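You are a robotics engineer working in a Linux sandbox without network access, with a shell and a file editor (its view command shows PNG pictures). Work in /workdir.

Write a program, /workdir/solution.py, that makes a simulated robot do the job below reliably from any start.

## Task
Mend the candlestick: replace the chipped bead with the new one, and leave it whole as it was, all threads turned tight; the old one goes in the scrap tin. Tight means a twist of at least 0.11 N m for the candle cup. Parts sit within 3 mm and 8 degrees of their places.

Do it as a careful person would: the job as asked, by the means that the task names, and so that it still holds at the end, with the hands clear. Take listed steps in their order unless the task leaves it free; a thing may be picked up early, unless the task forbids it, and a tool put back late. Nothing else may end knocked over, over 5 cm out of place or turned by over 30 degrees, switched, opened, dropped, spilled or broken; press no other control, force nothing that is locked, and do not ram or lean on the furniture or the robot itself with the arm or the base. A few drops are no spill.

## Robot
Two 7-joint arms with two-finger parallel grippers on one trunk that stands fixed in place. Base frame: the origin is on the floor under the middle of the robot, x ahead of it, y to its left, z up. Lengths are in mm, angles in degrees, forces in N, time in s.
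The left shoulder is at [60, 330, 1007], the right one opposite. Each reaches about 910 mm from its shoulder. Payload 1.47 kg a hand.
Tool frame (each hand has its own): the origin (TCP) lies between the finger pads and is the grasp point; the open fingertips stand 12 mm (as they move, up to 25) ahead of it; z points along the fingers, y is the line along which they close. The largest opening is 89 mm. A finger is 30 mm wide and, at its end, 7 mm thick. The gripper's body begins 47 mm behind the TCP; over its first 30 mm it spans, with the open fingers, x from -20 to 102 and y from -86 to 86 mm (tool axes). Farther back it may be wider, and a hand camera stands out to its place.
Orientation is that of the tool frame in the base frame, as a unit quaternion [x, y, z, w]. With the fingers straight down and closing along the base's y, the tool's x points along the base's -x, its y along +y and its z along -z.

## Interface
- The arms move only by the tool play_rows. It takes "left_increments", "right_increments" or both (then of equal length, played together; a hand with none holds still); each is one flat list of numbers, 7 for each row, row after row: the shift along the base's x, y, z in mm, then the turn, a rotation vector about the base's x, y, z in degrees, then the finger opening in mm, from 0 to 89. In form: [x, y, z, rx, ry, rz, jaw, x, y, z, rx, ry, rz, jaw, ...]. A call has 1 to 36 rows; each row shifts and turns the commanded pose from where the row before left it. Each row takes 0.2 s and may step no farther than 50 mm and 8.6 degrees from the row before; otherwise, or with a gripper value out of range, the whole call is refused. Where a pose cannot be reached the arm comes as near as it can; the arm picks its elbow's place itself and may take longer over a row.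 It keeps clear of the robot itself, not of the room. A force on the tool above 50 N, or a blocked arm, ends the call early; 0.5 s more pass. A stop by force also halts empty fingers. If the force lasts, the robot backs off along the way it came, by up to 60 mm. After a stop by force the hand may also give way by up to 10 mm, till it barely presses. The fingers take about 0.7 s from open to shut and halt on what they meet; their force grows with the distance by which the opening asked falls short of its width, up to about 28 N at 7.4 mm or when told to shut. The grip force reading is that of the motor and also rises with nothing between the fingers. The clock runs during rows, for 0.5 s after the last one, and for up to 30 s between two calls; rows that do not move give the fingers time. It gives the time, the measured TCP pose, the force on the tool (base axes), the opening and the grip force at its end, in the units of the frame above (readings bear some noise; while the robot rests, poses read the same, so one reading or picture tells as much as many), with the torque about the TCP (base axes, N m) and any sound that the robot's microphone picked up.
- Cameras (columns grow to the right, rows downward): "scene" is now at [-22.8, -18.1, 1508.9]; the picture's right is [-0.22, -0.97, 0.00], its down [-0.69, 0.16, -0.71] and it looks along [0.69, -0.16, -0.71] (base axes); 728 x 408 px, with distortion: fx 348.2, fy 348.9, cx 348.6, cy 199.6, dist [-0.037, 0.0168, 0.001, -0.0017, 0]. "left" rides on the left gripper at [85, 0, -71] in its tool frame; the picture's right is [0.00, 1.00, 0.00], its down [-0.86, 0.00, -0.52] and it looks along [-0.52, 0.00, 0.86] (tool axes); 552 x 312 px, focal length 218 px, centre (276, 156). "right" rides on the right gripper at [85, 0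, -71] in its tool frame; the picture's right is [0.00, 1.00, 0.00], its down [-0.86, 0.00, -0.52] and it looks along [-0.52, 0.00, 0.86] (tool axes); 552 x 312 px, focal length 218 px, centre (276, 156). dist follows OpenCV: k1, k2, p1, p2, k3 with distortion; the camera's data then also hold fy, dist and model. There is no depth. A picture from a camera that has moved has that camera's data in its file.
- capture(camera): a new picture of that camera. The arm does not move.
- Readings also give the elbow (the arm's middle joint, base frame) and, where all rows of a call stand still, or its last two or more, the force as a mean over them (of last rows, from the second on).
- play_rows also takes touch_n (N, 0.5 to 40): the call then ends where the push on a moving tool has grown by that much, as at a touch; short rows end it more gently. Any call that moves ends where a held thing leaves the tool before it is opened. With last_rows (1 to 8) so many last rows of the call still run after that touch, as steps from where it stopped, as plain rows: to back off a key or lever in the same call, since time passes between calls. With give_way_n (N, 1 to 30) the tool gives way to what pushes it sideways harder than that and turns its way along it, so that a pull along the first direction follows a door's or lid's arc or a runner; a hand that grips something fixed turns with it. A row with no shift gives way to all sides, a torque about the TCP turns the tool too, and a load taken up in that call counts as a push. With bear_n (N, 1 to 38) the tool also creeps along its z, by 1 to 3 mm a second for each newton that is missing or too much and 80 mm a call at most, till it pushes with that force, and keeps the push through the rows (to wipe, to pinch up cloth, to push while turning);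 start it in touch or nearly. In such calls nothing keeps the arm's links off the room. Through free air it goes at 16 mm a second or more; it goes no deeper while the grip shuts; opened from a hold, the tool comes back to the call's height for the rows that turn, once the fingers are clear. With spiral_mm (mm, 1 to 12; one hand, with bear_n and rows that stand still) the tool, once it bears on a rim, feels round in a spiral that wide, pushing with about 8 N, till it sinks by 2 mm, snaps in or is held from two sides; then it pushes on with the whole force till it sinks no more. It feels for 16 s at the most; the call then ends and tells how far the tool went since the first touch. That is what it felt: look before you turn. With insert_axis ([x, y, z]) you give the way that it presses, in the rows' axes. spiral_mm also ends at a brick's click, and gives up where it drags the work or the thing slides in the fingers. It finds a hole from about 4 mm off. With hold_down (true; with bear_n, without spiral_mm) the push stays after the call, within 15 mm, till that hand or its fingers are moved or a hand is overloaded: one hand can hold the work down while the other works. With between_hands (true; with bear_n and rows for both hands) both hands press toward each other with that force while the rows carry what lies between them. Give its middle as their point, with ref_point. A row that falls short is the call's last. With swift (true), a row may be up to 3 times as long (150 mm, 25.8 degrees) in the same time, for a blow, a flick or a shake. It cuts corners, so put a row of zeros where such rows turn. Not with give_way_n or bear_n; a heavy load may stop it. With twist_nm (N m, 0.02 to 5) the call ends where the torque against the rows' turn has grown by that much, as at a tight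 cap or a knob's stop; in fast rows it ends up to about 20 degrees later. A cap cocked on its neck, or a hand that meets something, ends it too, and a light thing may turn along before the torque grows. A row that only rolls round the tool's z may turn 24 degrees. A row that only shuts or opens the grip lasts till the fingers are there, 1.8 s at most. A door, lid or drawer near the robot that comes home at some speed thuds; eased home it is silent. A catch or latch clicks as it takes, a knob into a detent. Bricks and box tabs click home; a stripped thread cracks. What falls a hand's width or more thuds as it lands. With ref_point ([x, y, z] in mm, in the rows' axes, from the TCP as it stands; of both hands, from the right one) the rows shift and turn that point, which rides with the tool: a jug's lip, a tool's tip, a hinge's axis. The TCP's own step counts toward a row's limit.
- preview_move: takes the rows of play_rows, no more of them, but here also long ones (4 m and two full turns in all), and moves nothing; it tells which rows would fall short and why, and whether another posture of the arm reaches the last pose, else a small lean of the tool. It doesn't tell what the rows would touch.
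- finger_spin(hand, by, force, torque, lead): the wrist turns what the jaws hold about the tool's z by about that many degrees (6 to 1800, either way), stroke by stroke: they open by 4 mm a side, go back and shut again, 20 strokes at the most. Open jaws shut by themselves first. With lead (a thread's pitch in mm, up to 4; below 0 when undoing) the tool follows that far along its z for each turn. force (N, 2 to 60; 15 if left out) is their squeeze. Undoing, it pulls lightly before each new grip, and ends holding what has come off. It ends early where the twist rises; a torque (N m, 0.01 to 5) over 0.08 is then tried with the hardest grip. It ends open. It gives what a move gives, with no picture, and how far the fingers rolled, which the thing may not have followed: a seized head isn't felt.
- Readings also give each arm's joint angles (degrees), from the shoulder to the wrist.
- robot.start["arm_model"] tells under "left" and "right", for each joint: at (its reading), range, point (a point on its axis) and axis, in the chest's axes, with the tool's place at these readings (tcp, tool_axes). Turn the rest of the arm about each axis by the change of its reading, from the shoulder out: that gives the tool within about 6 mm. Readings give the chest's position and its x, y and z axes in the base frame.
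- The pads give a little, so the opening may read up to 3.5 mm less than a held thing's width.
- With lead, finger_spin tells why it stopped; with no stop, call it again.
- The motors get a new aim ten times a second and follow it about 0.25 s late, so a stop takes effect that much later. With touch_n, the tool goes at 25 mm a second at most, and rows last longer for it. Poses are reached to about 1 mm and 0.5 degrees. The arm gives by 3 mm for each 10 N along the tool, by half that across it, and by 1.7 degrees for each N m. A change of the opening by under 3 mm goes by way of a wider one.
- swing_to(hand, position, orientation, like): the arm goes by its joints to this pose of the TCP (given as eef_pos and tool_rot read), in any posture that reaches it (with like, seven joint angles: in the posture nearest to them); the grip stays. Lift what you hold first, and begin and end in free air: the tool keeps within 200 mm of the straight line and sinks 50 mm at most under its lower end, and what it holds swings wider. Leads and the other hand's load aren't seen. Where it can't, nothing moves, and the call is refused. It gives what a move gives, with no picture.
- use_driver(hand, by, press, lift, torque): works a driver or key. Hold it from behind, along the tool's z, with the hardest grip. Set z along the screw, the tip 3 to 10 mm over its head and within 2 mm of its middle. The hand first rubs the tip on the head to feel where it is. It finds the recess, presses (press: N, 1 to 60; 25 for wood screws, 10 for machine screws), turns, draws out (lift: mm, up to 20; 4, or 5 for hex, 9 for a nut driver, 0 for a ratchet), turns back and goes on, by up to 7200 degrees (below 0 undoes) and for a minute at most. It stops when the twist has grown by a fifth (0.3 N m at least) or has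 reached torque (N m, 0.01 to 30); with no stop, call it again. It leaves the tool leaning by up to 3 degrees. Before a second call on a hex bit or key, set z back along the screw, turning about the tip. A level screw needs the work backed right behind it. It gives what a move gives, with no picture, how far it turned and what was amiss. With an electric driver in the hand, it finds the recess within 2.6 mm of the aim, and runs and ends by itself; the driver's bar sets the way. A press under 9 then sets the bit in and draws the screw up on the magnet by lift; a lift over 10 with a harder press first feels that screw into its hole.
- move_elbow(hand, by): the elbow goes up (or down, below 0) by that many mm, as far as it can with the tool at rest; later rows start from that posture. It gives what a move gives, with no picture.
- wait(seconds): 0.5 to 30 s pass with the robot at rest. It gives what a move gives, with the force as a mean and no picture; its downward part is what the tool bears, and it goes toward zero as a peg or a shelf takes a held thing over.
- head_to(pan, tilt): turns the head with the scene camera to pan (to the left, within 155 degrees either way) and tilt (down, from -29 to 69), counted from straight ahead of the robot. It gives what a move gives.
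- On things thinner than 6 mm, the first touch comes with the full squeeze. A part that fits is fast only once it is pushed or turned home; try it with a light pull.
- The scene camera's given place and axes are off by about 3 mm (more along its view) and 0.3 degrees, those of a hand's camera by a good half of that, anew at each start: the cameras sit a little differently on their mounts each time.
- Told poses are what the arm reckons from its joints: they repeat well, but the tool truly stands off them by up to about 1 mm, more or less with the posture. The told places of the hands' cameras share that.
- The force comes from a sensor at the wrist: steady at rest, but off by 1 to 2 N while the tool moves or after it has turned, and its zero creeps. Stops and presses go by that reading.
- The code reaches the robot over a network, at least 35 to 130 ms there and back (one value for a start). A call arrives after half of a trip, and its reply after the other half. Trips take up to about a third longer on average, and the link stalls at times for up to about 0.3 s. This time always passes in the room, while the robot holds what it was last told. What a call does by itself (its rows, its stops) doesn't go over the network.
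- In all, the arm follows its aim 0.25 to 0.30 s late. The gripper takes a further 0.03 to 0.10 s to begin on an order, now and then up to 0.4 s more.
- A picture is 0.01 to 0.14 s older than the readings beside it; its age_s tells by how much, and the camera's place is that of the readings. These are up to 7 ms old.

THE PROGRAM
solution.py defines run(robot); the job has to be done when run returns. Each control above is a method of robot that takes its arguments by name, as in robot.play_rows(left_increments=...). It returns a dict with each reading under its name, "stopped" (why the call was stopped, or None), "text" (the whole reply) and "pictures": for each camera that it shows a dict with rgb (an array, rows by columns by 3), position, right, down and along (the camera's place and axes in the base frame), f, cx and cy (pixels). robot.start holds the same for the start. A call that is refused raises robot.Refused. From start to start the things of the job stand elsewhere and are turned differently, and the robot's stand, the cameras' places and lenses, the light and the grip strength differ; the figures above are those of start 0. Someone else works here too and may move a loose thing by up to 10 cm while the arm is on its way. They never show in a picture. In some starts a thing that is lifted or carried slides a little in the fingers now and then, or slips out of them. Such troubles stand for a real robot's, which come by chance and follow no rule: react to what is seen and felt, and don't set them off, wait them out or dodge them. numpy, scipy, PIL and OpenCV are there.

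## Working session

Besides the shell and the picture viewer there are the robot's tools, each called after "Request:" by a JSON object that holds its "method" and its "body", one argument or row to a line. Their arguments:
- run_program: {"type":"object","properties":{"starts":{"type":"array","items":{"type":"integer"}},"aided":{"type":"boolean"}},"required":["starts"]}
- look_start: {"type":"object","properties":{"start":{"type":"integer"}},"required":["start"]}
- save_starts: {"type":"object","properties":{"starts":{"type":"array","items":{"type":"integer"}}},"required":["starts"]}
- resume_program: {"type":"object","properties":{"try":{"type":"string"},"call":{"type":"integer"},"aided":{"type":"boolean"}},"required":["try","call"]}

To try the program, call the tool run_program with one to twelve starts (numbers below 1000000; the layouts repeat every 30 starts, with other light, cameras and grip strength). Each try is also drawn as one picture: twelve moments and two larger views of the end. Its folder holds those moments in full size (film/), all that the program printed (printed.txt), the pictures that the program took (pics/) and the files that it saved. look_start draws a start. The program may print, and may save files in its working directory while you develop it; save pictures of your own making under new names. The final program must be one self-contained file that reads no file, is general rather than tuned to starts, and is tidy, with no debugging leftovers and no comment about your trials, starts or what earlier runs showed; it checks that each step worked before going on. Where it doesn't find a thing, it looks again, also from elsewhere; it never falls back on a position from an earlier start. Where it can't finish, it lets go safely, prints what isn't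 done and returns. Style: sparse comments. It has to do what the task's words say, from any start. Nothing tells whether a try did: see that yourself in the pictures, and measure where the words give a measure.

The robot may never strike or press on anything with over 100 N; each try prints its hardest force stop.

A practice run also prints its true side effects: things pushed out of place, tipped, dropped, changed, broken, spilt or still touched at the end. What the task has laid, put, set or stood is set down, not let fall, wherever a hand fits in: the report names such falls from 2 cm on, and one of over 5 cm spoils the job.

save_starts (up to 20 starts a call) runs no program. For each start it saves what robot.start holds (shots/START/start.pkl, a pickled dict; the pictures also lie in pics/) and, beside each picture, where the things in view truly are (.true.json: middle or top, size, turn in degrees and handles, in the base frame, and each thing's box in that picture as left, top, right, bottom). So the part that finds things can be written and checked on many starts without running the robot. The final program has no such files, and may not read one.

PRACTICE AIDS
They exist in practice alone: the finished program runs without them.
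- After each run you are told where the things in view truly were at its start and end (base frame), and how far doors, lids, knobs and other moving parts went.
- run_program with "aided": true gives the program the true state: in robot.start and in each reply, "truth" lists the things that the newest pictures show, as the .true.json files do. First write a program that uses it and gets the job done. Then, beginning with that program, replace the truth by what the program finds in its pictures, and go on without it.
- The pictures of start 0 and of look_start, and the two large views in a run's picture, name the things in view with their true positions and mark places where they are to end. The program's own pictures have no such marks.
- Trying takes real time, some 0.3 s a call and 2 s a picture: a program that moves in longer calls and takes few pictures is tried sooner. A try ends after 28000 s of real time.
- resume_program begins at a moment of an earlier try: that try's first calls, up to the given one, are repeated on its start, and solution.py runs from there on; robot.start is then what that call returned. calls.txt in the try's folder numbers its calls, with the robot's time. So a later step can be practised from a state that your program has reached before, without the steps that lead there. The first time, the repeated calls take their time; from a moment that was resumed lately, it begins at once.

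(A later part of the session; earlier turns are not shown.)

Request:
{"method": "run_program", "body": {
  "starts": [240,241,242,243,244,245,246,247,248,249]
}}

```text
start 240: the program ran to its end; ended at 386 s after 214 calls; force stops 0; side effects: none; picture: runs/043_start240/film.png
truly, at the start (base frame, mm): candlestick foot middle [691.0, -62.0, 839.0], turned -129.0 degrees; large blue bead middle [691.0, -62.0, 801.0], turned -129.0 degrees; large yellow bead middle [691.0, -62.0, 823.0], turned -129.0 degrees; large red bead middle [691.0, -62.0, 843.0], turned -129.0 degrees; large yellow bead middle [691.0, -62.0, 863.0], turned -129.0 degrees; new bead middle [701.0, 72.0, 775.0], turned 107.0 degrees; brass drip dish middle [691.0, -62.0, 907.0], turned -129.0 degrees; candle cup middle [691.0, -62.0, 929.0], turned -129.0 degrees; chipped bead middle [691.0, -62.0, 885.0], turned -129.0 degrees; stick scrap top [648.0, -217.0, 764.0], turned -88.0 degrees
truly, at the end (base frame, mm): candlestick foot middle [690.0, -63.0, 839.0], turned -130.0 degrees; large blue bead middle [690.0, -63.0, 801.0], turned -130.0 degrees; large yellow bead middle [690.0, -63.0, 823.0], turned -130.0 degrees; large red bead middle [690.0, -63.0, 843.0], turned -130.0 degrees; large yellow bead middle [691.0, -63.0, 863.0], turned -130.0 degrees; new bead middle [690.0, -62.0, 885.0], turned 158.0 degrees; brass drip dish middle [690.0, -63.0, 907.0], turned 19.0 degrees; candle cup middle [690.0, -63.0, 929.0], turned 65.0 degrees; chipped bead middle [648.0, -220.0, 779.0], turned -152.0 degrees; stick scrap top [648.0, -217.0, 764.0], turned -88.0 degrees; candlestick leaflet middle [664.0, 460.0, 893.0], turned -88.0 degrees; scrap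 tin middle [648.0, -217.0, 774.0], turned -88.0 degrees; spare bead tray middle [661.0, 174.0, 766.0], turned -90.0 degrees
truly, parts that move: tape measure rewind button slides from 0 (shut) to 1 (open) mm: -0 at the start, -0 to -0 on the way, -0 at the end; packing drawer slides from 0 (shut) to 320 (open) mm: 0 at the start, 0 to 0 on the way, 0 at the end

start 241: the program ran to its end; ended at 407 s after 230 calls; force stops 0; side effects: none; picture: runs/043_start241/film.png
truly, at the start (base frame, mm): candlestick foot middle [531.0, 173.0, 839.0], turned -134.0 degrees; large blue bead middle [531.0, 173.0, 801.0], turned -134.0 degrees; large yellow bead middle [531.0, 173.0, 823.0], turned -134.0 degrees; large red bead middle [531.0, 173.0, 843.0], turned -134.0 degrees; large yellow bead middle [531.0, 173.0, 863.0], turned -134.0 degrees; new bead middle [658.0, 182.0, 775.0], turned 34.0 degrees; brass drip dish middle [531.0, 173.0, 907.0], turned -134.0 degrees; candle cup middle [531.0, 173.0, 929.0], turned -134.0 degrees; chipped bead middle [531.0, 173.0, 885.0], turned -134.0 degrees; stick scrap top [604.0, 28.0, 764.0], turned -173.0 degrees; spare bead tray middle [512.0, 327.0, 766.0], turned -96.0 degrees
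truly, at the end (base frame, mm): candlestick foot middle [531.0, 172.0, 839.0], turned -134.0 degrees; large blue bead middle [531.0, 172.0, 801.0], turned -134.0 degrees; large yellow bead middle [531.0, 172.0, 823.0], turned -134.0 degrees; large red bead middle [531.0, 172.0, 843.0], turned -135.0 degrees; large yellow bead middle [531.0, 172.0, 863.0], turned -135.0 degrees; new bead middle [530.0, 172.0, 885.0], turned 27.0 degrees; brass drip dish middle [530.0, 172.0, 907.0], turned -130.0 degrees; candle cup middle [531.0, 172.0, 929.0], turned 21.0 degrees; chipped bead middle [607.0, 28.0, 779.0], turned 173.0 degrees; stick scrap top [604.0, 28.0, 764.0], turned -173.0 degrees; spare bead tray middle [512.0, 327.0, 766.0], turned -96.0 degrees; candlestick leaflet middle [567.0, 633.0, 893.0], turned -93.0 degrees; small flowered vase middle [749.0, 353.0, 789.0], turned -150.0 degrees; kitchen scale tare button middle [729.0, -425.0, 779.0], slid to -0.0 (shut 0.0, open 2.0)
truly, parts that move: tape measure rewind button slides from 0 (shut) to 1 (open) mm: -0 at the start, -0 to -0 on the way, -0 at the end; kitchen scale tare button slides from 0 (shut) to 2 (open) mm: -0 at the start, -0 to -0 on the way, -0 at the end
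Setback: the chipped bead slipped out of the fingers.

start 242: the program ran to its end; ended at 455 s after 272 calls; force stops 0; side effects: none; picture: runs/043_start242/film.png
truly, at the start (base frame, mm): candlestick foot middle [657.0, 154.0, 839.0], turned -44.0 degrees; large blue bead middle [657.0, 154.0, 801.0], turned -44.0 degrees; large yellow bead middle [657.0, 154.0, 823.0], turned -44.0 degrees; large red bead middle [657.0, 154.0, 843.0], turned -44.0 degrees; large yellow bead middle [657.0, 154.0, 863.0], turned -44.0 degrees; new bead middle [656.0, 298.0, 775.0], turned -115.0 degrees; brass drip dish middle [657.0, 154.0, 907.0], turned -44.0 degrees; candle cup middle [657.0, 154.0, 929.0], turned -44.0 degrees; chipped bead middle [657.0, 154.0, 885.0], turned -44.0 degrees; stick scrap top [494.0, 197.0, 764.0], turned 84.0 degrees; scrap tin middle [494.0, 197.0, 774.0], turned 84.0 degrees
truly, at the end (base frame, mm): candlestick foot middle [657.0, 155.0, 839.0], turned -44.0 degrees; large blue bead middle [657.0, 155.0, 801.0], turned -44.0 degrees; large yellow bead middle [657.0, 155.0, 823.0], turned -44.0 degrees; large red bead middle [657.0, 155.0, 843.0], turned -45.0 degrees; large yellow bead middle [657.0, 155.0, 863.0], turned -45.0 degrees; new bead middle [657.0, 154.0, 885.0], turned -149.0 degrees; brass drip dish middle [657.0, 155.0, 907.0], turned -60.0 degrees; candle cup middle [657.0, 155.0, 929.0], turned 150.0 degrees; chipped bead middle [494.0, 194.0, 779.0], turned -33.0 degrees; stick scrap top [494.0, 197.0, 764.0], turned 84.0 degrees; spare bead tray middle [482.0, 391.0, 766.0], turned -113.0 degrees; scrap tin middle [494.0, 197.0, 774.0], turned 84.0 degrees; kitchen scale tare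 button middle [679.0, -375.0, 779.0], slid to -0.0 (shut 0.0, open 2.0); small flowered vase middle [699.0, 403.0, 789.0], turned -150.0 degrees; tape measure rewind button middle [752.0, 434.0, 802.0], slid to -0.0 (shut 0.0, open 1.0); small glue tube middle [706.0, 466.0, 771.0], turned -49.0 degrees
truly, parts that move: tape measure rewind button slides from 0 (shut) to 1 (open) mm: -0 at the start, -0 to -0 on the way, -0 at the end; kitchen scale tare button slides from 0 (shut) to 2 (open) mm: -0 at the start, -0 to -0 on the way, -0 at the end
Setback: the new bead slipped out of the fingers.
Setback: the new bead slipped out of the fingers.

start 243: the program ran to its end; ended at 382 s after 227 calls; force stops 0; side effects: none; picture: runs/043_start243/film.png
truly, at the start (base frame, mm): candlestick foot middle [638.0, 80.0, 839.0], turned -83.0 degrees; large blue bead middle [638.0, 80.0, 801.0], turned -83.0 degrees; large yellow bead middle [638.0, 80.0, 823.0], turned -83.0 degrees; large red bead middle [638.0, 80.0, 843.0], turned -83.0 degrees; large yellow bead middle [638.0, 80.0, 863.0], turned -83.0 degrees; new bead middle [632.0, 205.0, 775.0], turned 72.0 degrees; brass drip dish middle [638.0, 80.0, 907.0], turned -83.0 degrees; candle cup middle [638.0, 80.0, 929.0], turned -83.0 degrees; chipped bead middle [638.0, 80.0, 885.0], turned -83.0 degrees; stick scrap top [552.0, -68.0, 764.0], turned -96.0 degrees; scrap tin middle [552.0, -68.0, 774.0], turned -96.0 degrees; spare bead tray middle [515.0, 317.0, 766.0], turned -80.0 degrees
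truly, at the end (base frame, mm): candlestick foot middle [638.0, 80.0, 839.0], turned -83.0 degrees; large blue bead middle [638.0, 80.0, 801.0], turned -83.0 degrees; large yellow bead middle [638.0, 80.0, 823.0], turned -83.0 degrees; large red bead middle [638.0, 80.0, 843.0], turned -84.0 degrees; large yellow bead middle [638.0, 80.0, 863.0], turned -84.0 degrees; new bead middle [638.0, 81.0, 885.0], turned -25.0 degrees; brass drip dish middle [639.0, 81.0, 907.0], turned -81.0 degrees; candle cup middle [638.0, 80.0, 929.0], turned 116.0 degrees; chipped bead middle [553.0, -65.0, 779.0], turned -68.0 degrees; stick scrap top [552.0, -68.0, 764.0], turned -96.0 degrees; spare bead tray middle [515.0, 317.0, 766.0], turned -80.0 degrees; candlestick leaflet middle [561.0, 629.0, 893.0], turned -93.0 degrees; small flowered vase middle [749.0, 353.0, 789.0], turned -150.0 degrees; kitchen scale tare button middle [729.0, -425.0, 779.0], slid to -0.0 (shut 0.0, open 2.0)
truly, parts that move: kitchen scale tare button slides from 0 (shut) to 2 (open) mm: -0 at the start, -0 to -0 on the way, -0 at the end; tape measure rewind button slides from 0 (shut) to 1 (open) mm: -0 at the start, -0 to -0 on the way, -0 at the end; packing drawer slides from 0 (shut) to 320 (open) mm: 0 at the start, 0 to 0 on the way, 0 at the end

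start 244: the program ran to its end; ended at 385 s after 220 calls; force stops 0; side effects: none; picture: runs/043_start244/film.png
truly, at the start (base frame, mm): candlestick foot middle [627.0, -51.0, 839.0], turned -142.0 degrees; large blue bead middle [627.0, -51.0, 801.0], turned -142.0 degrees; large yellow bead middle [627.0, -51.0, 823.0], turned -142.0 degrees; large red bead middle [627.0, -51.0, 843.0], turned -142.0 degrees; large yellow bead middle [627.0, -51.0, 863.0], turned -142.0 degrees; new bead middle [579.0, 216.0, 775.0], turned 176.0 degrees; brass drip dish middle [627.0, -51.0, 907.0], turned -142.0 degrees; candle cup middle [627.0, -51.0, 929.0], turned -142.0 degrees; chipped bead middle [627.0, -51.0, 885.0], turned -142.0 degrees; stick scrap top [468.0, -145.0, 764.0], turned -111.0 degrees; spare bead tray middle [476.0, 210.0, 766.0], turned -84.0 degrees; scrap tin middle [468.0, -145.0, 774.0], turned -111.0 degrees
truly, at the end (base frame, mm): candlestick foot middle [627.0, -51.0, 839.0], turned -142.0 degrees; large blue bead middle [627.0, -51.0, 801.0], turned -142.0 degrees; large yellow bead middle [627.0, -51.0, 823.0], turned -143.0 degrees; large red bead middle [627.0, -51.0, 843.0], turned -143.0 degrees; large yellow bead middle [627.0, -51.0, 863.0], turned -143.0 degrees; new bead middle [627.0, -50.0, 885.0], turned -175.0 degrees; brass drip dish middle [627.0, -51.0, 907.0], turned -143.0 degrees; candle cup middle [627.0, -51.0, 929.0], turned 46.0 degrees; chipped bead middle [471.0, -144.0, 779.0], turned 173.0 degrees; stick scrap top [468.0, -145.0, 764.0], turned -111.0 degrees; candlestick leaflet middle [500.0, 532.0, 893.0], turned -88.0 degrees; scrap tin middle [468.0, -145.0, 774.0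], turned -111.0 degrees; round medallion blank middle [670.0, -305.0, 762.0], turned -90.0 degrees; polished cabochon stone middle [675.0, -220.0, 765.0], turned -90.0 degrees; polished cabochon stone middle [700.0, -260.0, 765.0], turned -90.0 degrees; round medallion blank middle [715.0, -340.0, 762.0], turned -90.0 degrees
truly, parts that move: tape measure rewind button slides from 0 (shut) to 1 (open) mm: -0 at the start, -0 to -0 on the way, -0 at the end

start 245: the program ran to its end; ended at 398 s after 215 calls; force stops 0; side effects: none; picture: runs/043_start245/film.png
truly, at the start (base frame, mm): candlestick foot middle [626.0, 48.0, 839.0], turned -106.0 degrees; large blue bead middle [626.0, 48.0, 801.0], turned -106.0 degrees; large yellow bead middle [626.0, 48.0, 823.0], turned -106.0 degrees; large red bead middle [626.0, 48.0, 843.0], turned -106.0 degrees; large yellow bead middle [626.0, 48.0, 863.0], turned -106.0 degrees; new bead middle [764.0, 106.0, 775.0], turned -149.0 degrees; brass drip dish middle [626.0, 48.0, 907.0], turned -106.0 degrees; candle cup middle [626.0, 48.0, 929.0], turned -106.0 degrees; chipped bead middle [626.0, 48.0, 885.0], turned -106.0 degrees; stick scrap top [619.0, -123.0, 764.0], turned -69.0 degrees; scrap tin middle [619.0, -123.0, 774.0], turned -69.0 degrees; spare bead tray middle [614.0, 271.0, 766.0], turned -90.0 degrees
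truly, at the end (base frame, mm): candlestick foot middle [626.0, 48.0, 839.0], turned -107.0 degrees; large blue bead middle [626.0, 48.0, 801.0], turned -107.0 degrees; large yellow bead middle [626.0, 48.0, 823.0], turned -107.0 degrees; large red bead middle [626.0, 48.0, 843.0], turned -107.0 degrees; large yellow bead middle [626.0, 48.0, 863.0], turned -107.0 degrees; new bead middle [626.0, 47.0, 885.0], turned -147.0 degrees; brass drip dish middle [626.0, 47.0, 907.0], turned -123.0 degrees; candle cup middle [626.0, 48.0, 929.0], turned 75.0 degrees; chipped bead middle [619.0, -122.0, 779.0], turned -60.0 degrees; stick scrap top [619.0, -123.0, 764.0], turned -69.0 degrees; spare bead tray middle [614.0, 271.0, 766.0], turned -90.0 degrees; candlestick leaflet middle [665.0, 588.0, 893.0], turned -92.0 degrees
truly, parts that move: tape measure rewind button slides from 0 (shut) to 1 (open) mm: -0 at the start, -0 to -0 on the way, -0 at the end; packing drawer slides from 0 (shut) to 320 (open) mm: 0 at the start, 0 to 0 on the way, 0 at the end

start 246: the program ran to its end; ended at 384 s after 217 calls; force stops 0; side effects: none; picture: runs/043_start246/film.png
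truly, at the start (base frame, mm): candlestick foot middle [672.0, 150.0, 839.0], turned -107.0 degrees; large blue bead middle [672.0, 150.0, 801.0], turned -107.0 degrees; large yellow bead middle [672.0, 150.0, 823.0], turned -107.0 degrees; large red bead middle [672.0, 150.0, 843.0], turned -107.0 degrees; large yellow bead middle [672.0, 150.0, 863.0], turned -107.0 degrees; new bead middle [841.0, 67.0, 775.0], turned -120.0 degrees; brass drip dish middle [672.0, 150.0, 907.0], turned -107.0 degrees; candle cup middle [672.0, 150.0, 929.0], turned -107.0 degrees; chipped bead middle [672.0, 150.0, 885.0], turned -107.0 degrees; stick scrap top [681.0, -75.0, 764.0], turned -122.0 degrees
truly, at the end (base frame, mm): candlestick foot middle [672.0, 151.0, 839.0], turned -108.0 degrees; large blue bead middle [672.0, 151.0, 801.0], turned -108.0 degrees; large yellow bead middle [672.0, 151.0, 823.0], turned -108.0 degrees; large red bead middle [672.0, 151.0, 843.0], turned -108.0 degrees; large yellow bead middle [672.0, 151.0, 863.0], turned -108.0 degrees; new bead middle [672.0, 150.0, 885.0], turned -158.0 degrees; brass drip dish middle [673.0, 151.0, 907.0], turned 9.0 degrees; candle cup middle [672.0, 151.0, 929.0], turned 84.0 degrees; chipped bead middle [687.0, -76.0, 779.0], turned -119.0 degrees; stick scrap top [681.0, -75.0, 764.0], turned -122.0 degrees; spare bead tray middle [684.0, 313.0, 766.0], turned -84.0 degrees
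truly, parts that move: tape measure rewind button slides from 0 (shut) to 1 (open) mm: -0 at the start, -0 to -0 on the way, -0 at the end; packing drawer slides from 0 (shut) to 320 (open) mm: 0 at the start, 0 to 0 on the way, 0 at the end

start 247: the program ran to its end; ended at 381 s after 217 calls; force stops 0; side effects: none; picture: runs/043_start247/film.png
truly, at the start (base frame, mm): candlestick foot middle [543.0, 32.0, 839.0], turned -70.0 degrees; large blue bead middle [543.0, 32.0, 801.0], turned -70.0 degrees; large yellow bead middle [543.0, 32.0, 823.0], turned -70.0 degrees; large red bead middle [543.0, 32.0, 843.0], turned -70.0 degrees; large yellow bead middle [543.0, 32.0, 863.0], turned -70.0 degrees; new bead middle [536.0, 162.0, 775.0], turned -104.0 degrees; brass drip dish middle [543.0, 32.0, 907.0], turned -70.0 degrees; candle cup middle [543.0, 32.0, 929.0], turned -70.0 degrees; chipped bead middle [543.0, 32.0, 885.0], turned -70.0 degrees; stick scrap top [520.0, -124.0, 764.0], turned -69.0 degrees; scrap tin middle [520.0, -124.0, 774.0], turned -69.0 degrees; spare bead tray middle [473.0, 274.0, 766.0], turned -71.0 degrees
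truly, at the end (base frame, mm): candlestick foot middle [542.0, 32.0, 839.0], turned -70.0 degrees; large blue bead middle [542.0, 32.0, 801.0], turned -70.0 degrees; large yellow bead middle [542.0, 32.0, 823.0], turned -70.0 degrees; large red bead middle [542.0, 32.0, 843.0], turned -70.0 degrees; large yellow bead middle [542.0, 32.0, 863.0], turned -71.0 degrees; new bead middle [541.0, 31.0, 885.0], turned -92.0 degrees; brass drip dish middle [542.0, 31.0, 907.0], turned -71.0 degrees; candle cup middle [542.0, 32.0, 929.0], turned 112.0 degrees; chipped bead middle [518.0, -125.0, 779.0], turned -27.0 degrees; stick scrap top [520.0, -124.0, 764.0], turned -69.0 degrees; spare bead tray middle [473.0, 274.0, 766.0], turned -71.0 degrees; candlestick leaflet middle [517.0, 595.0, 893.0], turned -90.0 degrees; kitchen scale tare button middle [679.0, -475.0, 779.0], slid to -0.0 (shut 0.0, open 2.0); small flowered vase middle [699.0, 303.0, 789.0], turned -150.0 degrees; tape measure rewind button middle [752.0, 334.0, 802.0], slid to -0.0 (shut 0.0, open 1.0); small glue tube middle [707.0, 366.0, 771.0], turned -49.0 degrees
truly, parts that move: tape measure rewind button slides from 0 (shut) to 1 (open) mm: -0 at the start, -0 to -0 on the way, -0 at the end; kitchen scale tare button slides from 0 (shut) to 2 (open) mm: -0 at the start, -0 to -0 on the way, -0 at the end

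start 248: the program ran to its end; ended at 404 s after 227 calls; force stops 0; side effects: none; picture: runs/043_start248/film.png
truly, at the start (base frame, mm): candlestick foot middle [589.0, 70.0, 839.0], turned -46.0 degrees; large blue bead middle [589.0, 70.0, 801.0], turned -46.0 degrees; large yellow bead middle [589.0, 70.0, 823.0], turned -46.0 degrees; large red bead middle [589.0, 70.0, 843.0], turned -46.0 degrees; large yellow bead middle [589.0, 70.0, 863.0], turned -46.0 degrees; new bead middle [686.0, 236.0, 775.0], turned 33.0 degrees; brass drip dish middle [589.0, 70.0, 907.0], turned -46.0 degrees; candle cup middle [589.0, 70.0, 929.0], turned -46.0 degrees; chipped bead middle [589.0, 70.0, 885.0], turned -46.0 degrees; stick scrap top [586.0, -160.0, 764.0], turned -83.0 degrees; spare bead tray middle [590.0, 220.0, 766.0], turned -90.0 degrees; scrap tin middle [586.0, -160.0, 774.0], turned -83.0 degrees
truly, at the end (base frame, mm): candlestick foot middle [590.0, 69.0, 839.0], turned -47.0 degrees; large blue bead middle [590.0, 69.0, 801.0], turned -47.0 degrees; large yellow bead middle [590.0, 69.0, 823.0], turned -47.0 degrees; large red bead middle [590.0, 69.0, 843.0], turned -47.0 degrees; large yellow bead middle [590.0, 69.0, 863.0], turned -47.0 degrees; new bead middle [590.0, 69.0, 885.0], turned -27.0 degrees; brass drip dish middle [589.0, 69.0, 907.0], turned -44.0 degrees; candle cup middle [590.0, 69.0, 929.0], turned 147.0 degrees; chipped bead middle [588.0, -163.0, 779.0], turned -14.0 degrees; stick scrap top [586.0, -160.0, 764.0], turned -83.0 degrees; candlestick leaflet middle [613.0, 554.0, 893.0], turned -87.0 degrees; spare bead tray middle [590.0, 220.0, 766.0], turned -90.0 degrees
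truly, parts that move: tape measure rewind button slides from 0 (shut) to 1 (open) mm: -0 at the start, -0 to -0 on the way, -0 at the end; packing drawer slides from 0 (shut) to 320 (open) mm: 0 at the start, 0 to 0 on the way, 0 at the end

start 249: the program ran to its end; ended at 385 s after 227 calls; force stops 0; side effects: none; picture: runs/043_start249/film.png
truly, at the start (base frame, mm): candlestick foot middle [586.0, 184.0, 839.0], turned -110.0 degrees; large blue bead middle [586.0, 184.0, 801.0], turned -110.0 degrees; large yellow bead middle [586.0, 184.0, 823.0], turned -110.0 degrees; large red bead middle [586.0, 184.0, 843.0], turned -110.0 degrees; large yellow bead middle [586.0, 184.0, 863.0], turned -110.0 degrees; new bead middle [741.0, 151.0, 775.0], turned -48.0 degrees; brass drip dish middle [586.0, 184.0, 907.0], turned -110.0 degrees; candle cup middle [586.0, 184.0, 929.0], turned -110.0 degrees; chipped bead middle [586.0, 184.0, 885.0], turned -110.0 degrees; stick scrap top [576.0, -27.0, 764.0], turned -96.0 degrees; spare bead tray middle [570.0, 345.0, 766.0], turned -91.0 degrees
truly, at the end (base frame, mm): candlestick foot middle [587.0, 184.0, 839.0], turned -111.0 degrees; large blue bead middle [587.0, 184.0, 801.0], turned -111.0 degrees; large yellow bead middle [587.0, 184.0, 823.0], turned -111.0 degrees; large red bead middle [587.0, 184.0, 843.0], turned -111.0 degrees; large yellow bead middle [587.0, 184.0, 863.0], turned -111.0 degrees; new bead middle [586.0, 184.0, 885.0], turned -124.0 degrees; brass drip dish middle [587.0, 185.0, 907.0], turned -65.0 degrees; candle cup middle [587.0, 184.0, 929.0], turned 66.0 degrees; chipped bead middle [583.0, -28.0, 779.0], turned -101.0 degrees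; stick scrap top [576.0, -27.0, 764.0], turned -96.0 degrees; spare bead tray middle [570.0, 345.0, 766.0], turned -91.0 degrees
truly, parts that move: tape measure rewind button slides from 0 (shut) to 1 (open) mm: -0 at the start, -0 to -0 on the way, -0 at the end; packing drawer slides from 0 (shut) to 320 (open) mm: 0 at the start, 0 to 0 on the way, 0 at the end
```

Request:
{"method": "run_program", "body": {
  "starts": [250,251,252,253,254,255,256,257,258,259]
}}

```text
start 250: the program ran to its end; ended at 395 s after 231 calls; force stops 0; side effects: none; picture: runs/044_start250/film.png
truly, at the start (base frame, mm): candlestick foot middle [634.0, 90.0, 839.0], turned -39.0 degrees; large blue bead middle [634.0, 90.0, 801.0], turned -39.0 degrees; large yellow bead middle [634.0, 90.0, 823.0], turned -39.0 degrees; large red bead middle [634.0, 90.0, 843.0], turned -39.0 degrees; large yellow bead middle [634.0, 90.0, 863.0], turned -39.0 degrees; new bead middle [633.0, 211.0, 781.0], turned 62.0 degrees; brass drip dish middle [634.0, 90.0, 907.0], turned -39.0 degrees; candle cup middle [634.0, 90.0, 929.0], turned -39.0 degrees; chipped bead middle [634.0, 90.0, 885.0], turned -39.0 degrees; stick scrap top [620.0, -89.0, 764.0], turned -101.0 degrees
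truly, at the end (base frame, mm): candlestick foot middle [639.0, 92.0, 839.0], turned -46.0 degrees; large blue bead middle [639.0, 92.0, 801.0], turned -46.0 degrees; large yellow bead middle [639.0, 92.0, 823.0], turned -46.0 degrees; large red bead middle [639.0, 92.0, 843.0], turned -47.0 degrees; large yellow bead middle [639.0, 92.0, 863.0], turned -47.0 degrees; new bead middle [639.0, 92.0, 885.0], turned -59.0 degrees; brass drip dish middle [639.0, 92.0, 907.0], turned -17.0 degrees; candle cup middle [639.0, 92.0, 929.0], turned 148.0 degrees; chipped bead middle [624.0, -87.0, 779.0], turned -42.0 degrees; stick scrap top [620.0, -89.0, 764.0], turned -101.0 degrees; candlestick leaflet middle [667.0, 559.0, 893.0], turned -91.0 degrees; spare bead tray middle [648.0, 242.0, 766.0], turned -99.0 degrees
truly, parts that move: tape measure rewind button slides from 0 (shut) to 1 (open) mm: -0 at the start, -0 to -0 on the way, -0 at the end

start 251: the program ran to its end; ended at 378 s after 227 calls; force stops 0; side effects: none; picture: runs/044_start251/film.png
truly, at the start (base frame, mm): candlestick foot middle [504.0, 95.0, 839.0], turned -117.0 degrees; large blue bead middle [504.0, 95.0, 801.0], turned -117.0 degrees; large yellow bead middle [504.0, 95.0, 823.0], turned -117.0 degrees; large red bead middle [504.0, 95.0, 843.0], turned -117.0 degrees; large yellow bead middle [504.0, 95.0, 863.0], turned -117.0 degrees; new bead middle [590.0, 241.0, 775.0], turned -108.0 degrees; brass drip dish middle [504.0, 95.0, 907.0], turned -117.0 degrees; candle cup middle [504.0, 95.0, 929.0], turned -117.0 degrees; chipped bead middle [504.0, 95.0, 885.0], turned -117.0 degrees; stick scrap top [486.0, -122.0, 764.0], turned -100.0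 degrees; scrap tin middle [486.0, -122.0, 774.0], turned -100.0 degrees; spare bead tray middle [471.0, 266.0, 766.0], turned -87.0 degrees; polished cabochon stone middle [675.0, -170.0, 765.0], turned -90.0 degrees; small flowered vase middle [699.0, 303.0, 789.0], turned -150.0 degrees; glue tube cap middle [678.0, 341.0, 770.0], turned -49.0 degrees; candlestick leaflet middle [520.0, 580.0, 893.0], turned -90.0 degrees
truly, at the end (base frame, mm): candlestick foot middle [503.0, 94.0, 839.0], turned -118.0 degrees; large blue bead middle [503.0, 94.0, 801.0], turned -118.0 degrees; large yellow bead middle [503.0, 94.0, 823.0], turned -118.0 degrees; large red bead middle [503.0, 94.0, 843.0], turned -118.0 degrees; large yellow bead middle [503.0, 94.0, 863.0], turned -119.0 degrees; new bead middle [502.0, 94.0, 885.0], turned -126.0 degrees; brass drip dish middle [502.0, 94.0, 907.0], turned -116.0 degrees; candle cup middle [503.0, 94.0, 929.0], turned 84.0 degrees; chipped bead middle [488.0, -125.0, 779.0], turned -100.0 degrees; stick scrap top [486.0, -122.0, 764.0], turned -100.0 degrees; spare bead tray middle [471.0, 266.0, 766.0], turned -87.0 degrees; candlestick leaflet middle [520.0, 580.0, 893.0], turned -90.0 degrees; kitchen scale tare button middle [679.0, -475.0, 779.0], slid to -0.0 (shut 0.0, open 2.0); small flowered vase middle [699.0, 303.0, 789.0], turned -150.0 degrees; tape measure rewind button middle [752.0, 334.0, 802.0], slid to -0.0 (shut 0.0, open 1.0); small glue tube middle [707.0, 366.0, 771.0], turned -49.0 degrees
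truly, parts that move: tape measure rewind button slides from 0 (shut) to 1 (open) mm: -0 at the start, -0 to -0 on the way, -0 at the end; kitchen scale tare button slides from 0 (shut) to 2 (open) mm: -0 at the start, -0 to -0 on the way, -0 at the end; packing drawer slides from 0 (shut) to 320 (open) mm: 0 at the start, 0 to 0 on the way, 0 at the end

start 252: the program ran to its end; ended at 383 s after 223 calls; force stops 0; side effects: none; picture: runs/044_start252/film.png
truly, at the start (base frame, mm): candlestick foot middle [567.0, 104.0, 839.0], turned -86.0 degrees; large blue bead middle [567.0, 104.0, 801.0], turned -86.0 degrees; large yellow bead middle [567.0, 104.0, 823.0], turned -86.0 degrees; large red bead middle [567.0, 104.0, 843.0], turned -86.0 degrees; large yellow bead middle [567.0, 104.0, 863.0], turned -86.0 degrees; new bead middle [743.0, 91.0, 775.0], turned -56.0 degrees; brass drip dish middle [567.0, 104.0, 907.0], turned -86.0 degrees; candle cup middle [567.0, 104.0, 929.0], turned -86.0 degrees; chipped bead middle [567.0, 104.0, 885.0], turned -86.0 degrees; stick scrap top [560.0, -95.0, 764.0], turned -102.0 degrees; spare bead tray middle [515.0, 265.0, 766.0], turned -90.0 degrees; scrap tin middle [560.0, -95.0, 774.0], turned -102.0 degrees
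truly, at the end (base frame, mm): candlestick foot middle [568.0, 103.0, 839.0], turned -87.0 degrees; large blue bead middle [568.0, 103.0, 801.0], turned -87.0 degrees; large yellow bead middle [568.0, 103.0, 823.0], turned -87.0 degrees; large red bead middle [568.0, 103.0, 843.0], turned -88.0 degrees; large yellow bead middle [568.0, 103.0, 863.0], turned -88.0 degrees; new bead middle [569.0, 103.0, 885.0], turned -87.0 degrees; brass drip dish middle [569.0, 104.0, 907.0], turned -102.0 degrees; candle cup middle [568.0, 103.0, 929.0], turned 118.0 degrees; chipped bead middle [569.0, -98.0, 779.0], turned -103.0 degrees; stick scrap top [561.0, -95.0, 764.0], turned -102.0 degrees; spare bead tray middle [515.0, 265.0, 766.0], turned -90.0 degrees; candlestick leaflet middle [565.0, 579.0, 893.0], turned -88.0 degrees; small flowered vase middle [749.0, 303.0, 789.0], turned -150.0 degrees; kitchen scale tare button middle [729.0, -475.0, 779.0], slid to -0.0 (shut 0.0, open 2.0)
truly, parts that move: tape measure rewind button slides from 0 (shut) to 1 (open) mm: -0 at the start, -0 to -0 on the way, -0 at the end; kitchen scale tare button slides from 0 (shut) to 2 (open) mm: -0 at the start, -0 to -0 on the way, -0 at the end

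start 253: the program ran to its end; ended at 444 s after 260 calls; force stops 0; side effects: none; picture: runs/044_start253/film.png
truly, at the start (base frame, mm): candlestick foot middle [545.0, 15.0, 839.0], turned -92.0 degrees; large blue bead middle [545.0, 15.0, 801.0], turned -92.0 degrees; large yellow bead middle [545.0, 15.0, 823.0], turned -92.0 degrees; large red bead middle [545.0, 15.0, 843.0], turned -92.0 degrees; large yellow bead middle [545.0, 15.0, 863.0], turned -92.0 degrees; new bead middle [603.0, 108.0, 775.0], turned 91.0 degrees; brass drip dish middle [545.0, 15.0, 907.0], turned -92.0 degrees; candle cup middle [545.0, 15.0, 929.0], turned -92.0 degrees; chipped bead middle [545.0, 15.0, 885.0], turned -92.0 degrees; stick scrap top [559.0, -137.0, 764.0], turned -89.0 degrees; spare bead tray middle [522.0, 277.0, 766.0], turned -71.0 degrees; scrap tin middle [559.0, -137.0, 774.0], turned -89.0 degrees
truly, at the end (base frame, mm): candlestick foot middle [541.0, 13.0, 839.0], turned -98.0 degrees; large blue bead middle [541.0, 13.0, 801.0], turned -98.0 degrees; large yellow bead middle [541.0, 13.0, 823.0], turned -98.0 degrees; large red bead middle [541.0, 13.0, 843.0], turned -99.0 degrees; large yellow bead middle [541.0, 13.0, 863.0], turned -99.0 degrees; new bead middle [541.0, 13.0, 885.0], turned -8.0 degrees; brass drip dish middle [541.0, 12.0, 907.0], turned -85.0 degrees; candle cup middle [541.0, 13.0, 929.0], turned 81.0 degrees; chipped bead middle [559.0, -141.0, 779.0], turned -60.0 degrees; stick scrap top [559.0, -137.0, 764.0], turned -89.0 degrees; spare bead tray middle [522.0, 277.0, 766.0], turned -71.0 degrees; candlestick leaflet middle [556.0, 578.0, 893.0], turned -91.0 degrees; kitchen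 scale tare button middle [729.0, -475.0, 779.0], slid to -0.0 (shut 0.0, open 2.0); small flowered vase middle [749.0, 303.0, 789.0], turned -150.0 degrees
truly, parts that move: packing drawer slides from 0 (shut) to 320 (open) mm: 0 at the start, 0 to 0 on the way, 0 at the end; tape measure rewind button slides from 0 (shut) to 1 (open) mm: -0 at the start, -0 to -0 on the way, -0 at the end; kitchen scale tare button slides from 0 (shut) to 2 (open) mm: -0 at the start, -0 to -0 on the way, -0 at the end
Setback: the drip dish slipped out of the fingers.
Setback: the drip dish slipped out of the fingers.

start 254: the program ran to its end; ended at 393 s after 225 calls; force stops 0; side effects: none; picture: runs/044_start254/film.png
truly, at the start (base frame, mm): candlestick foot middle [522.0, 86.0, 839.0], turned -57.0 degrees; large blue bead middle [522.0, 86.0, 801.0], turned -57.0 degrees; large yellow bead middle [522.0, 86.0, 823.0], turned -57.0 degrees; large red bead middle [522.0, 86.0, 843.0], turned -57.0 degrees; large yellow bead middle [522.0, 86.0, 863.0], turned -57.0 degrees; new bead middle [685.0, 87.0, 775.0], turned 60.0 degrees; brass drip dish middle [522.0, 86.0, 907.0], turned -57.0 degrees; candle cup middle [522.0, 86.0, 929.0], turned -57.0 degrees; chipped bead middle [522.0, 86.0, 885.0], turned -57.0 degrees; stick scrap top [541.0, -80.0, 764.0], turned -84.0 degrees; spare bead tray middle [560.0, 331.0, 766.0], turned -103.0 degrees; scrap tin middle [541.0, -80.0, 774.0], turned -84.0 degrees
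truly, at the end (base frame, mm): candlestick foot middle [523.0, 86.0, 839.0], turned -59.0 degrees; large blue bead middle [523.0, 86.0, 801.0], turned -59.0 degrees; large yellow bead middle [523.0, 86.0, 823.0], turned -59.0 degrees; large red bead middle [523.0, 86.0, 843.0], turned -59.0 degrees; large yellow bead middle [523.0, 86.0, 863.0], turned -60.0 degrees; new bead middle [523.0, 86.0, 885.0], turned 105.0 degrees; brass drip dish middle [523.0, 85.0, 907.0], turned 43.0 degrees; candle cup middle [523.0, 86.0, 929.0], turned 136.0 degrees; chipped bead middle [547.0, -76.0, 779.0], turned -30.0 degrees; stick scrap top [541.0, -80.0, 764.0], turned -84.0 degrees; spare bead tray middle [560.0, 331.0, 766.0], turned -103.0 degrees; candlestick leaflet middle [574.0, 633.0, 893.0], turned -90.0 degrees; kitchen scale tare button middle [729.0, -425.0, 779.0], slid to -0.0 (shut 0.0, open 2.0); small flowered vase middle [749.0, 353.0, 789.0], turned -150.0 degrees
truly, parts that move: kitchen scale tare button slides from 0 (shut) to 2 (open) mm: -0 at the start, -0 to -0 on the way, -0 at the end; packing drawer slides from 0 (shut) to 320 (open) mm: 0 at the start, 0 to 0 on the way, 0 at the end; tape measure rewind button slides from 0 (shut) to 1 (open) mm: -0 at the start, -0 to -0 on the way, -0 at the end

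start 255: the program ran to its end; ended at 396 s after 232 calls; force stops 0; side effects: none; picture: runs/044_start255/film.png
truly, at the start (base frame, mm): candlestick foot middle [599.0, 88.0, 839.0], turned -90.0 degrees; large blue bead middle [599.0, 88.0, 801.0], turned -90.0 degrees; large yellow bead middle [599.0, 88.0, 823.0], turned -90.0 degrees; large red bead middle [599.0, 88.0, 843.0], turned -90.0 degrees; large yellow bead middle [599.0, 88.0, 863.0], turned -90.0 degrees; new bead middle [680.0, 260.0, 775.0], turned -118.0 degrees; brass drip dish middle [599.0, 88.0, 907.0], turned -90.0 degrees; candle cup middle [599.0, 88.0, 929.0], turned -90.0 degrees; chipped bead middle [599.0, 88.0, 885.0], turned -90.0 degrees; stick scrap top [804.0, 66.0, 764.0], turned -85.0 degrees; spare bead tray middle [573.0, 298.0, 766.0], turned -81.0 degrees
truly, at the end (base frame, mm): candlestick foot middle [598.0, 88.0, 839.0], turned -90.0 degrees; large blue bead middle [598.0, 88.0, 801.0], turned -90.0 degrees; large yellow bead middle [598.0, 88.0, 823.0], turned -90.0 degrees; large red bead middle [598.0, 88.0, 843.0], turned -90.0 degrees; large yellow bead middle [598.0, 88.0, 863.0], turned -90.0 degrees; new bead middle [599.0, 87.0, 885.0], turned -129.0 degrees; brass drip dish middle [598.0, 88.0, 907.0], turned -167.0 degrees; candle cup middle [598.0, 88.0, 929.0], turned 89.0 degrees; chipped bead middle [808.0, 62.0, 779.0], turned -62.0 degrees; stick scrap top [804.0, 66.0, 764.0], turned -85.0 degrees; spare bead tray middle [573.0, 298.0, 766.0], turned -81.0 degrees; candlestick leaflet middle [609.0, 618.0, 893.0], turned -87.0 degrees
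truly, parts that move: tape measure rewind button slides from 0 (shut) to 1 (open) mm: -0 at the start, -0 to -0 on the way, -0 at the end
Setback: the drip dish slipped out of the fingers.

start 256: the program ran to its end; ended at 382 s after 215 calls; force stops 0; side effects: none; picture: runs/044_start256/film.png
truly, at the start (base frame, mm): candlestick foot middle [672.0, 202.0, 839.0], turned -85.0 degrees; large blue bead middle [672.0, 202.0, 801.0], turned -85.0 degrees; large yellow bead middle [672.0, 202.0, 823.0], turned -85.0 degrees; large red bead middle [672.0, 202.0, 843.0], turned -85.0 degrees; large yellow bead middle [672.0, 202.0, 863.0], turned -85.0 degrees; new bead middle [635.0, 103.0, 775.0], turned 173.0 degrees; brass drip dish middle [672.0, 202.0, 907.0], turned -85.0 degrees; candle cup middle [672.0, 202.0, 929.0], turned -85.0 degrees; chipped bead middle [672.0, 202.0, 885.0], turned -85.0 degrees; stick scrap top [667.0, -14.0, 764.0], turned -103.0 degrees; spare bead tray middle [658.0, 353.0, 766.0], turned -67.0 degrees
truly, at the end (base frame, mm): candlestick foot middle [671.0, 202.0, 839.0], turned -86.0 degrees; large blue bead middle [671.0, 202.0, 801.0], turned -86.0 degrees; large yellow bead middle [671.0, 202.0, 823.0], turned -86.0 degrees; large red bead middle [671.0, 202.0, 843.0], turned -87.0 degrees; large yellow bead middle [671.0, 202.0, 863.0], turned -87.0 degrees; new bead middle [671.0, 202.0, 885.0], turned -95.0 degrees; brass drip dish middle [672.0, 202.0, 907.0], turned -88.0 degrees; candle cup middle [671.0, 202.0, 929.0], turned 131.0 degrees; chipped bead middle [674.0, -16.0, 779.0], turned -100.0 degrees; stick scrap top [667.0, -14.0, 764.0], turned -103.0 degrees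; spare bead tray middle [658.0, 353.0, 766.0], turned -67.0 degrees
truly, parts that move: tape measure rewind button slides from 0 (shut) to 1 (open) mm: -0 at the start, -0 to -0 on the way, -0 at the end

start 257: the program ran to its end; ended at 379 s after 222 calls; force stops 0; side effects: none; picture: runs/044_start257/film.png
truly, at the start (base frame, mm): candlestick foot middle [534.0, 101.0, 839.0], turned -153.0 degrees; large blue bead middle [534.0, 101.0, 801.0], turned -153.0 degrees; large yellow bead middle [534.0, 101.0, 823.0], turned -153.0 degrees; large red bead middle [534.0, 101.0, 843.0], turned -153.0 degrees; large yellow bead middle [534.0, 101.0, 863.0], turned -153.0 degrees; new bead middle [552.0, 236.0, 781.0], turned -129.0 degrees; brass drip dish middle [534.0, 101.0, 907.0], turned -153.0 degrees; candle cup middle [534.0, 101.0, 929.0], turned -153.0 degrees; chipped bead middle [534.0, 101.0, 885.0], turned -153.0 degrees; stick scrap top [553.0, -98.0, 764.0], turned -66.0 degrees; scrap tin middle [553.0, -98.0, 774.0], turned -66.0 degrees; spare bead tray middle [538.0, 270.0, 766.0], turned -101.0 degrees
truly, at the end (base frame, mm): candlestick foot middle [533.0, 102.0, 839.0], turned -154.0 degrees; large blue bead middle [533.0, 102.0, 801.0], turned -154.0 degrees; large yellow bead middle [533.0, 102.0, 823.0], turned -154.0 degrees; large red bead middle [533.0, 102.0, 843.0], turned -154.0 degrees; large yellow bead middle [533.0, 102.0, 863.0], turned -155.0 degrees; new bead middle [533.0, 102.0, 885.0], turned -127.0 degrees; brass drip dish middle [533.0, 102.0, 907.0], turned -156.0 degrees; candle cup middle [533.0, 102.0, 929.0], turned 37.0 degrees; chipped bead middle [554.0, -101.0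, 779.0], turned -118.0 degrees; stick scrap top [553.0, -98.0, 764.0], turned -66.0 degrees; spare bead tray middle [538.0, 270.0, 766.0], turned -101.0 degrees; candlestick leaflet middle [576.0, 596.0, 893.0], turned -90.0 degrees; small flowered vase middle [749.0, 303.0, 789.0], turned -150.0 degrees; kitchen scale tare button middle [729.0, -475.0, 779.0], slid to -0.0 (shut 0.0, open 2.0)
truly, parts that move: tape measure rewind button slides from 0 (shut) to 1 (open) mm: -0 at the start, -0 to -0 on the way, -0 at the end; kitchen scale tare button slides from 0 (shut) to 2 (open) mm: -0 at the start, -0 to -0 on the way, -0 at the end

start 258: the program ran to its end; ended at 423 s after 249 calls; force stops 0; side effects: none; picture: runs/044_start258/film.png
truly, at the start (base frame, mm): candlestick foot middle [680.0, -60.0, 839.0], turned -97.0 degrees; large blue bead middle [680.0, -60.0, 801.0], turned -97.0 degrees; large yellow bead middle [680.0, -60.0, 823.0], turned -97.0 degrees; large red bead middle [680.0, -60.0, 843.0], turned -97.0 degrees; large yellow bead middle [680.0, -60.0, 863.0], turned -97.0 degrees; new bead middle [629.0, 169.0, 775.0], turned -150.0 degrees; brass drip dish middle [680.0, -60.0, 907.0], turned -97.0 degrees; candle cup middle [680.0, -60.0, 929.0], turned -97.0 degrees; chipped bead middle [680.0, -60.0, 885.0], turned -97.0 degrees; stick scrap top [535.0, -140.0, 764.0], turned -102.0 degrees; scrap tin middle [535.0, -140.0, 774.0], turned -102.0 degrees; spare bead tray middle [528.0, 297.0, 766.0], turned -105.0 degrees
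truly, at the end (base frame, mm): candlestick foot middle [680.0, -60.0, 839.0], turned -97.0 degrees; large blue bead middle [680.0, -60.0, 801.0], turned -97.0 degrees; large yellow bead middle [680.0, -60.0, 823.0], turned -97.0 degrees; large red bead middle [680.0, -60.0, 843.0], turned -97.0 degrees; large yellow bead middle [680.0, -60.0, 863.0], turned -97.0 degrees; new bead middle [679.0, -59.0, 885.0], turned -169.0 degrees; brass drip dish middle [680.0, -59.0, 907.0], turned -98.0 degrees; candle cup middle [680.0, -60.0, 929.0], turned 81.0 degrees; chipped bead middle [539.0, -142.0, 779.0], turned -132.0 degrees; stick scrap top [535.0, -140.0, 764.0], turned -102.0 degrees; candlestick leaflet middle [558.0, 596.0, 893.0], turned -89.0 degrees; spare bead tray middle [528.0, 297.0, 766.0], turned -105.0 degrees; scrap tin middle [535.0, -140.0, 774.0], turned -102.0 degrees; round medallion blank middle [720.0, -255.0, 762.0], turned -90.0 degrees
truly, parts that move: packing drawer slides from 0 (shut) to 320 (open) mm: 0 at the start, 0 to 0 on the way, 0 at the end; tape measure rewind button slides from 0 (shut) to 1 (open) mm: -0 at the start, -0 to -0 on the way, -0 at the end; kitchen scale tare button slides from 0 (shut) to 2 (open) mm: -0 at the start, -0 to -0 on the way, -0 at the end
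Setback: the drip dish slipped out of the fingers.

start 259: the program ran to its end; ended at 404 s after 236 calls; force stops 0; side effects: none; picture: runs/044_start259/film.png
truly, at the start (base frame, mm): candlestick foot middle [627.0, 40.0, 839.0], turned -123.0 degrees; large blue bead middle [627.0, 40.0, 801.0], turned -123.0 degrees; large yellow bead middle [627.0, 40.0, 823.0], turned -123.0 degrees; large red bead middle [627.0, 40.0, 843.0], turned -123.0 degrees; large yellow bead middle [627.0, 40.0, 863.0], turned -123.0 degrees; new bead middle [609.0, 174.0, 775.0], turned 60.0 degrees; brass drip dish middle [627.0, 40.0, 907.0], turned -123.0 degrees; candle cup middle [627.0, 40.0, 929.0], turned -123.0 degrees; chipped bead middle [627.0, 40.0, 885.0], turned -123.0 degrees; stick scrap top [542.0, -130.0, 764.0], turned -114.0 degrees; scrap tin middle [542.0, -130.0, 774.0], turned -114.0 degrees; spare bead tray middle [532.0, 283.0, 766.0], turned -101.0 degrees; round medallion blank middle [720.0, -255.0, 762.0], turned -90.0 degrees
truly, at the end (base frame, mm): candlestick foot middle [626.0, 40.0, 839.0], turned -124.0 degrees; large blue bead middle [626.0, 40.0, 801.0], turned -124.0 degrees; large yellow bead middle [626.0, 40.0, 823.0], turned -124.0 degrees; large red bead middle [626.0, 40.0, 843.0], turned -124.0 degrees; large yellow bead middle [626.0, 40.0, 863.0], turned -124.0 degrees; new bead middle [626.0, 40.0, 885.0], turned 62.0 degrees; brass drip dish middle [625.0, 40.0, 907.0], turned -126.0 degrees; candle cup middle [626.0, 40.0, 929.0], turned 59.0 degrees; chipped bead middle [547.0, -133.0, 779.0], turned -120.0 degrees; stick scrap top [542.0, -130.0, 764.0], turned -114.0 degrees; spare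 bead tray middle [532.0, 283.0, 766.0], turned -101.0 degrees; candlestick leaflet middle [566.0, 580.0, 893.0], turned -89.0 degrees; kitchen scale tare button middle [729.0, -475.0, 779.0], slid to -0.0 (shut 0.0, open 2.0); small flowered vase middle [749.0, 303.0, 789.0], turned -150.0 degrees
truly, parts that move: tape measure rewind button slides from 0 (shut) to 1 (open) mm: -0 at the start, -0 to -0 on the way, -0 at the end; packing drawer slides from 0 (shut) to 320 (open) mm: 0 at the start, 0 to 0 on the way, 0 at the end; kitchen scale tare button slides from 0 (shut) to 2 (open) mm: -0 at the start, -0 to -0 on the way, -0 at the end
```

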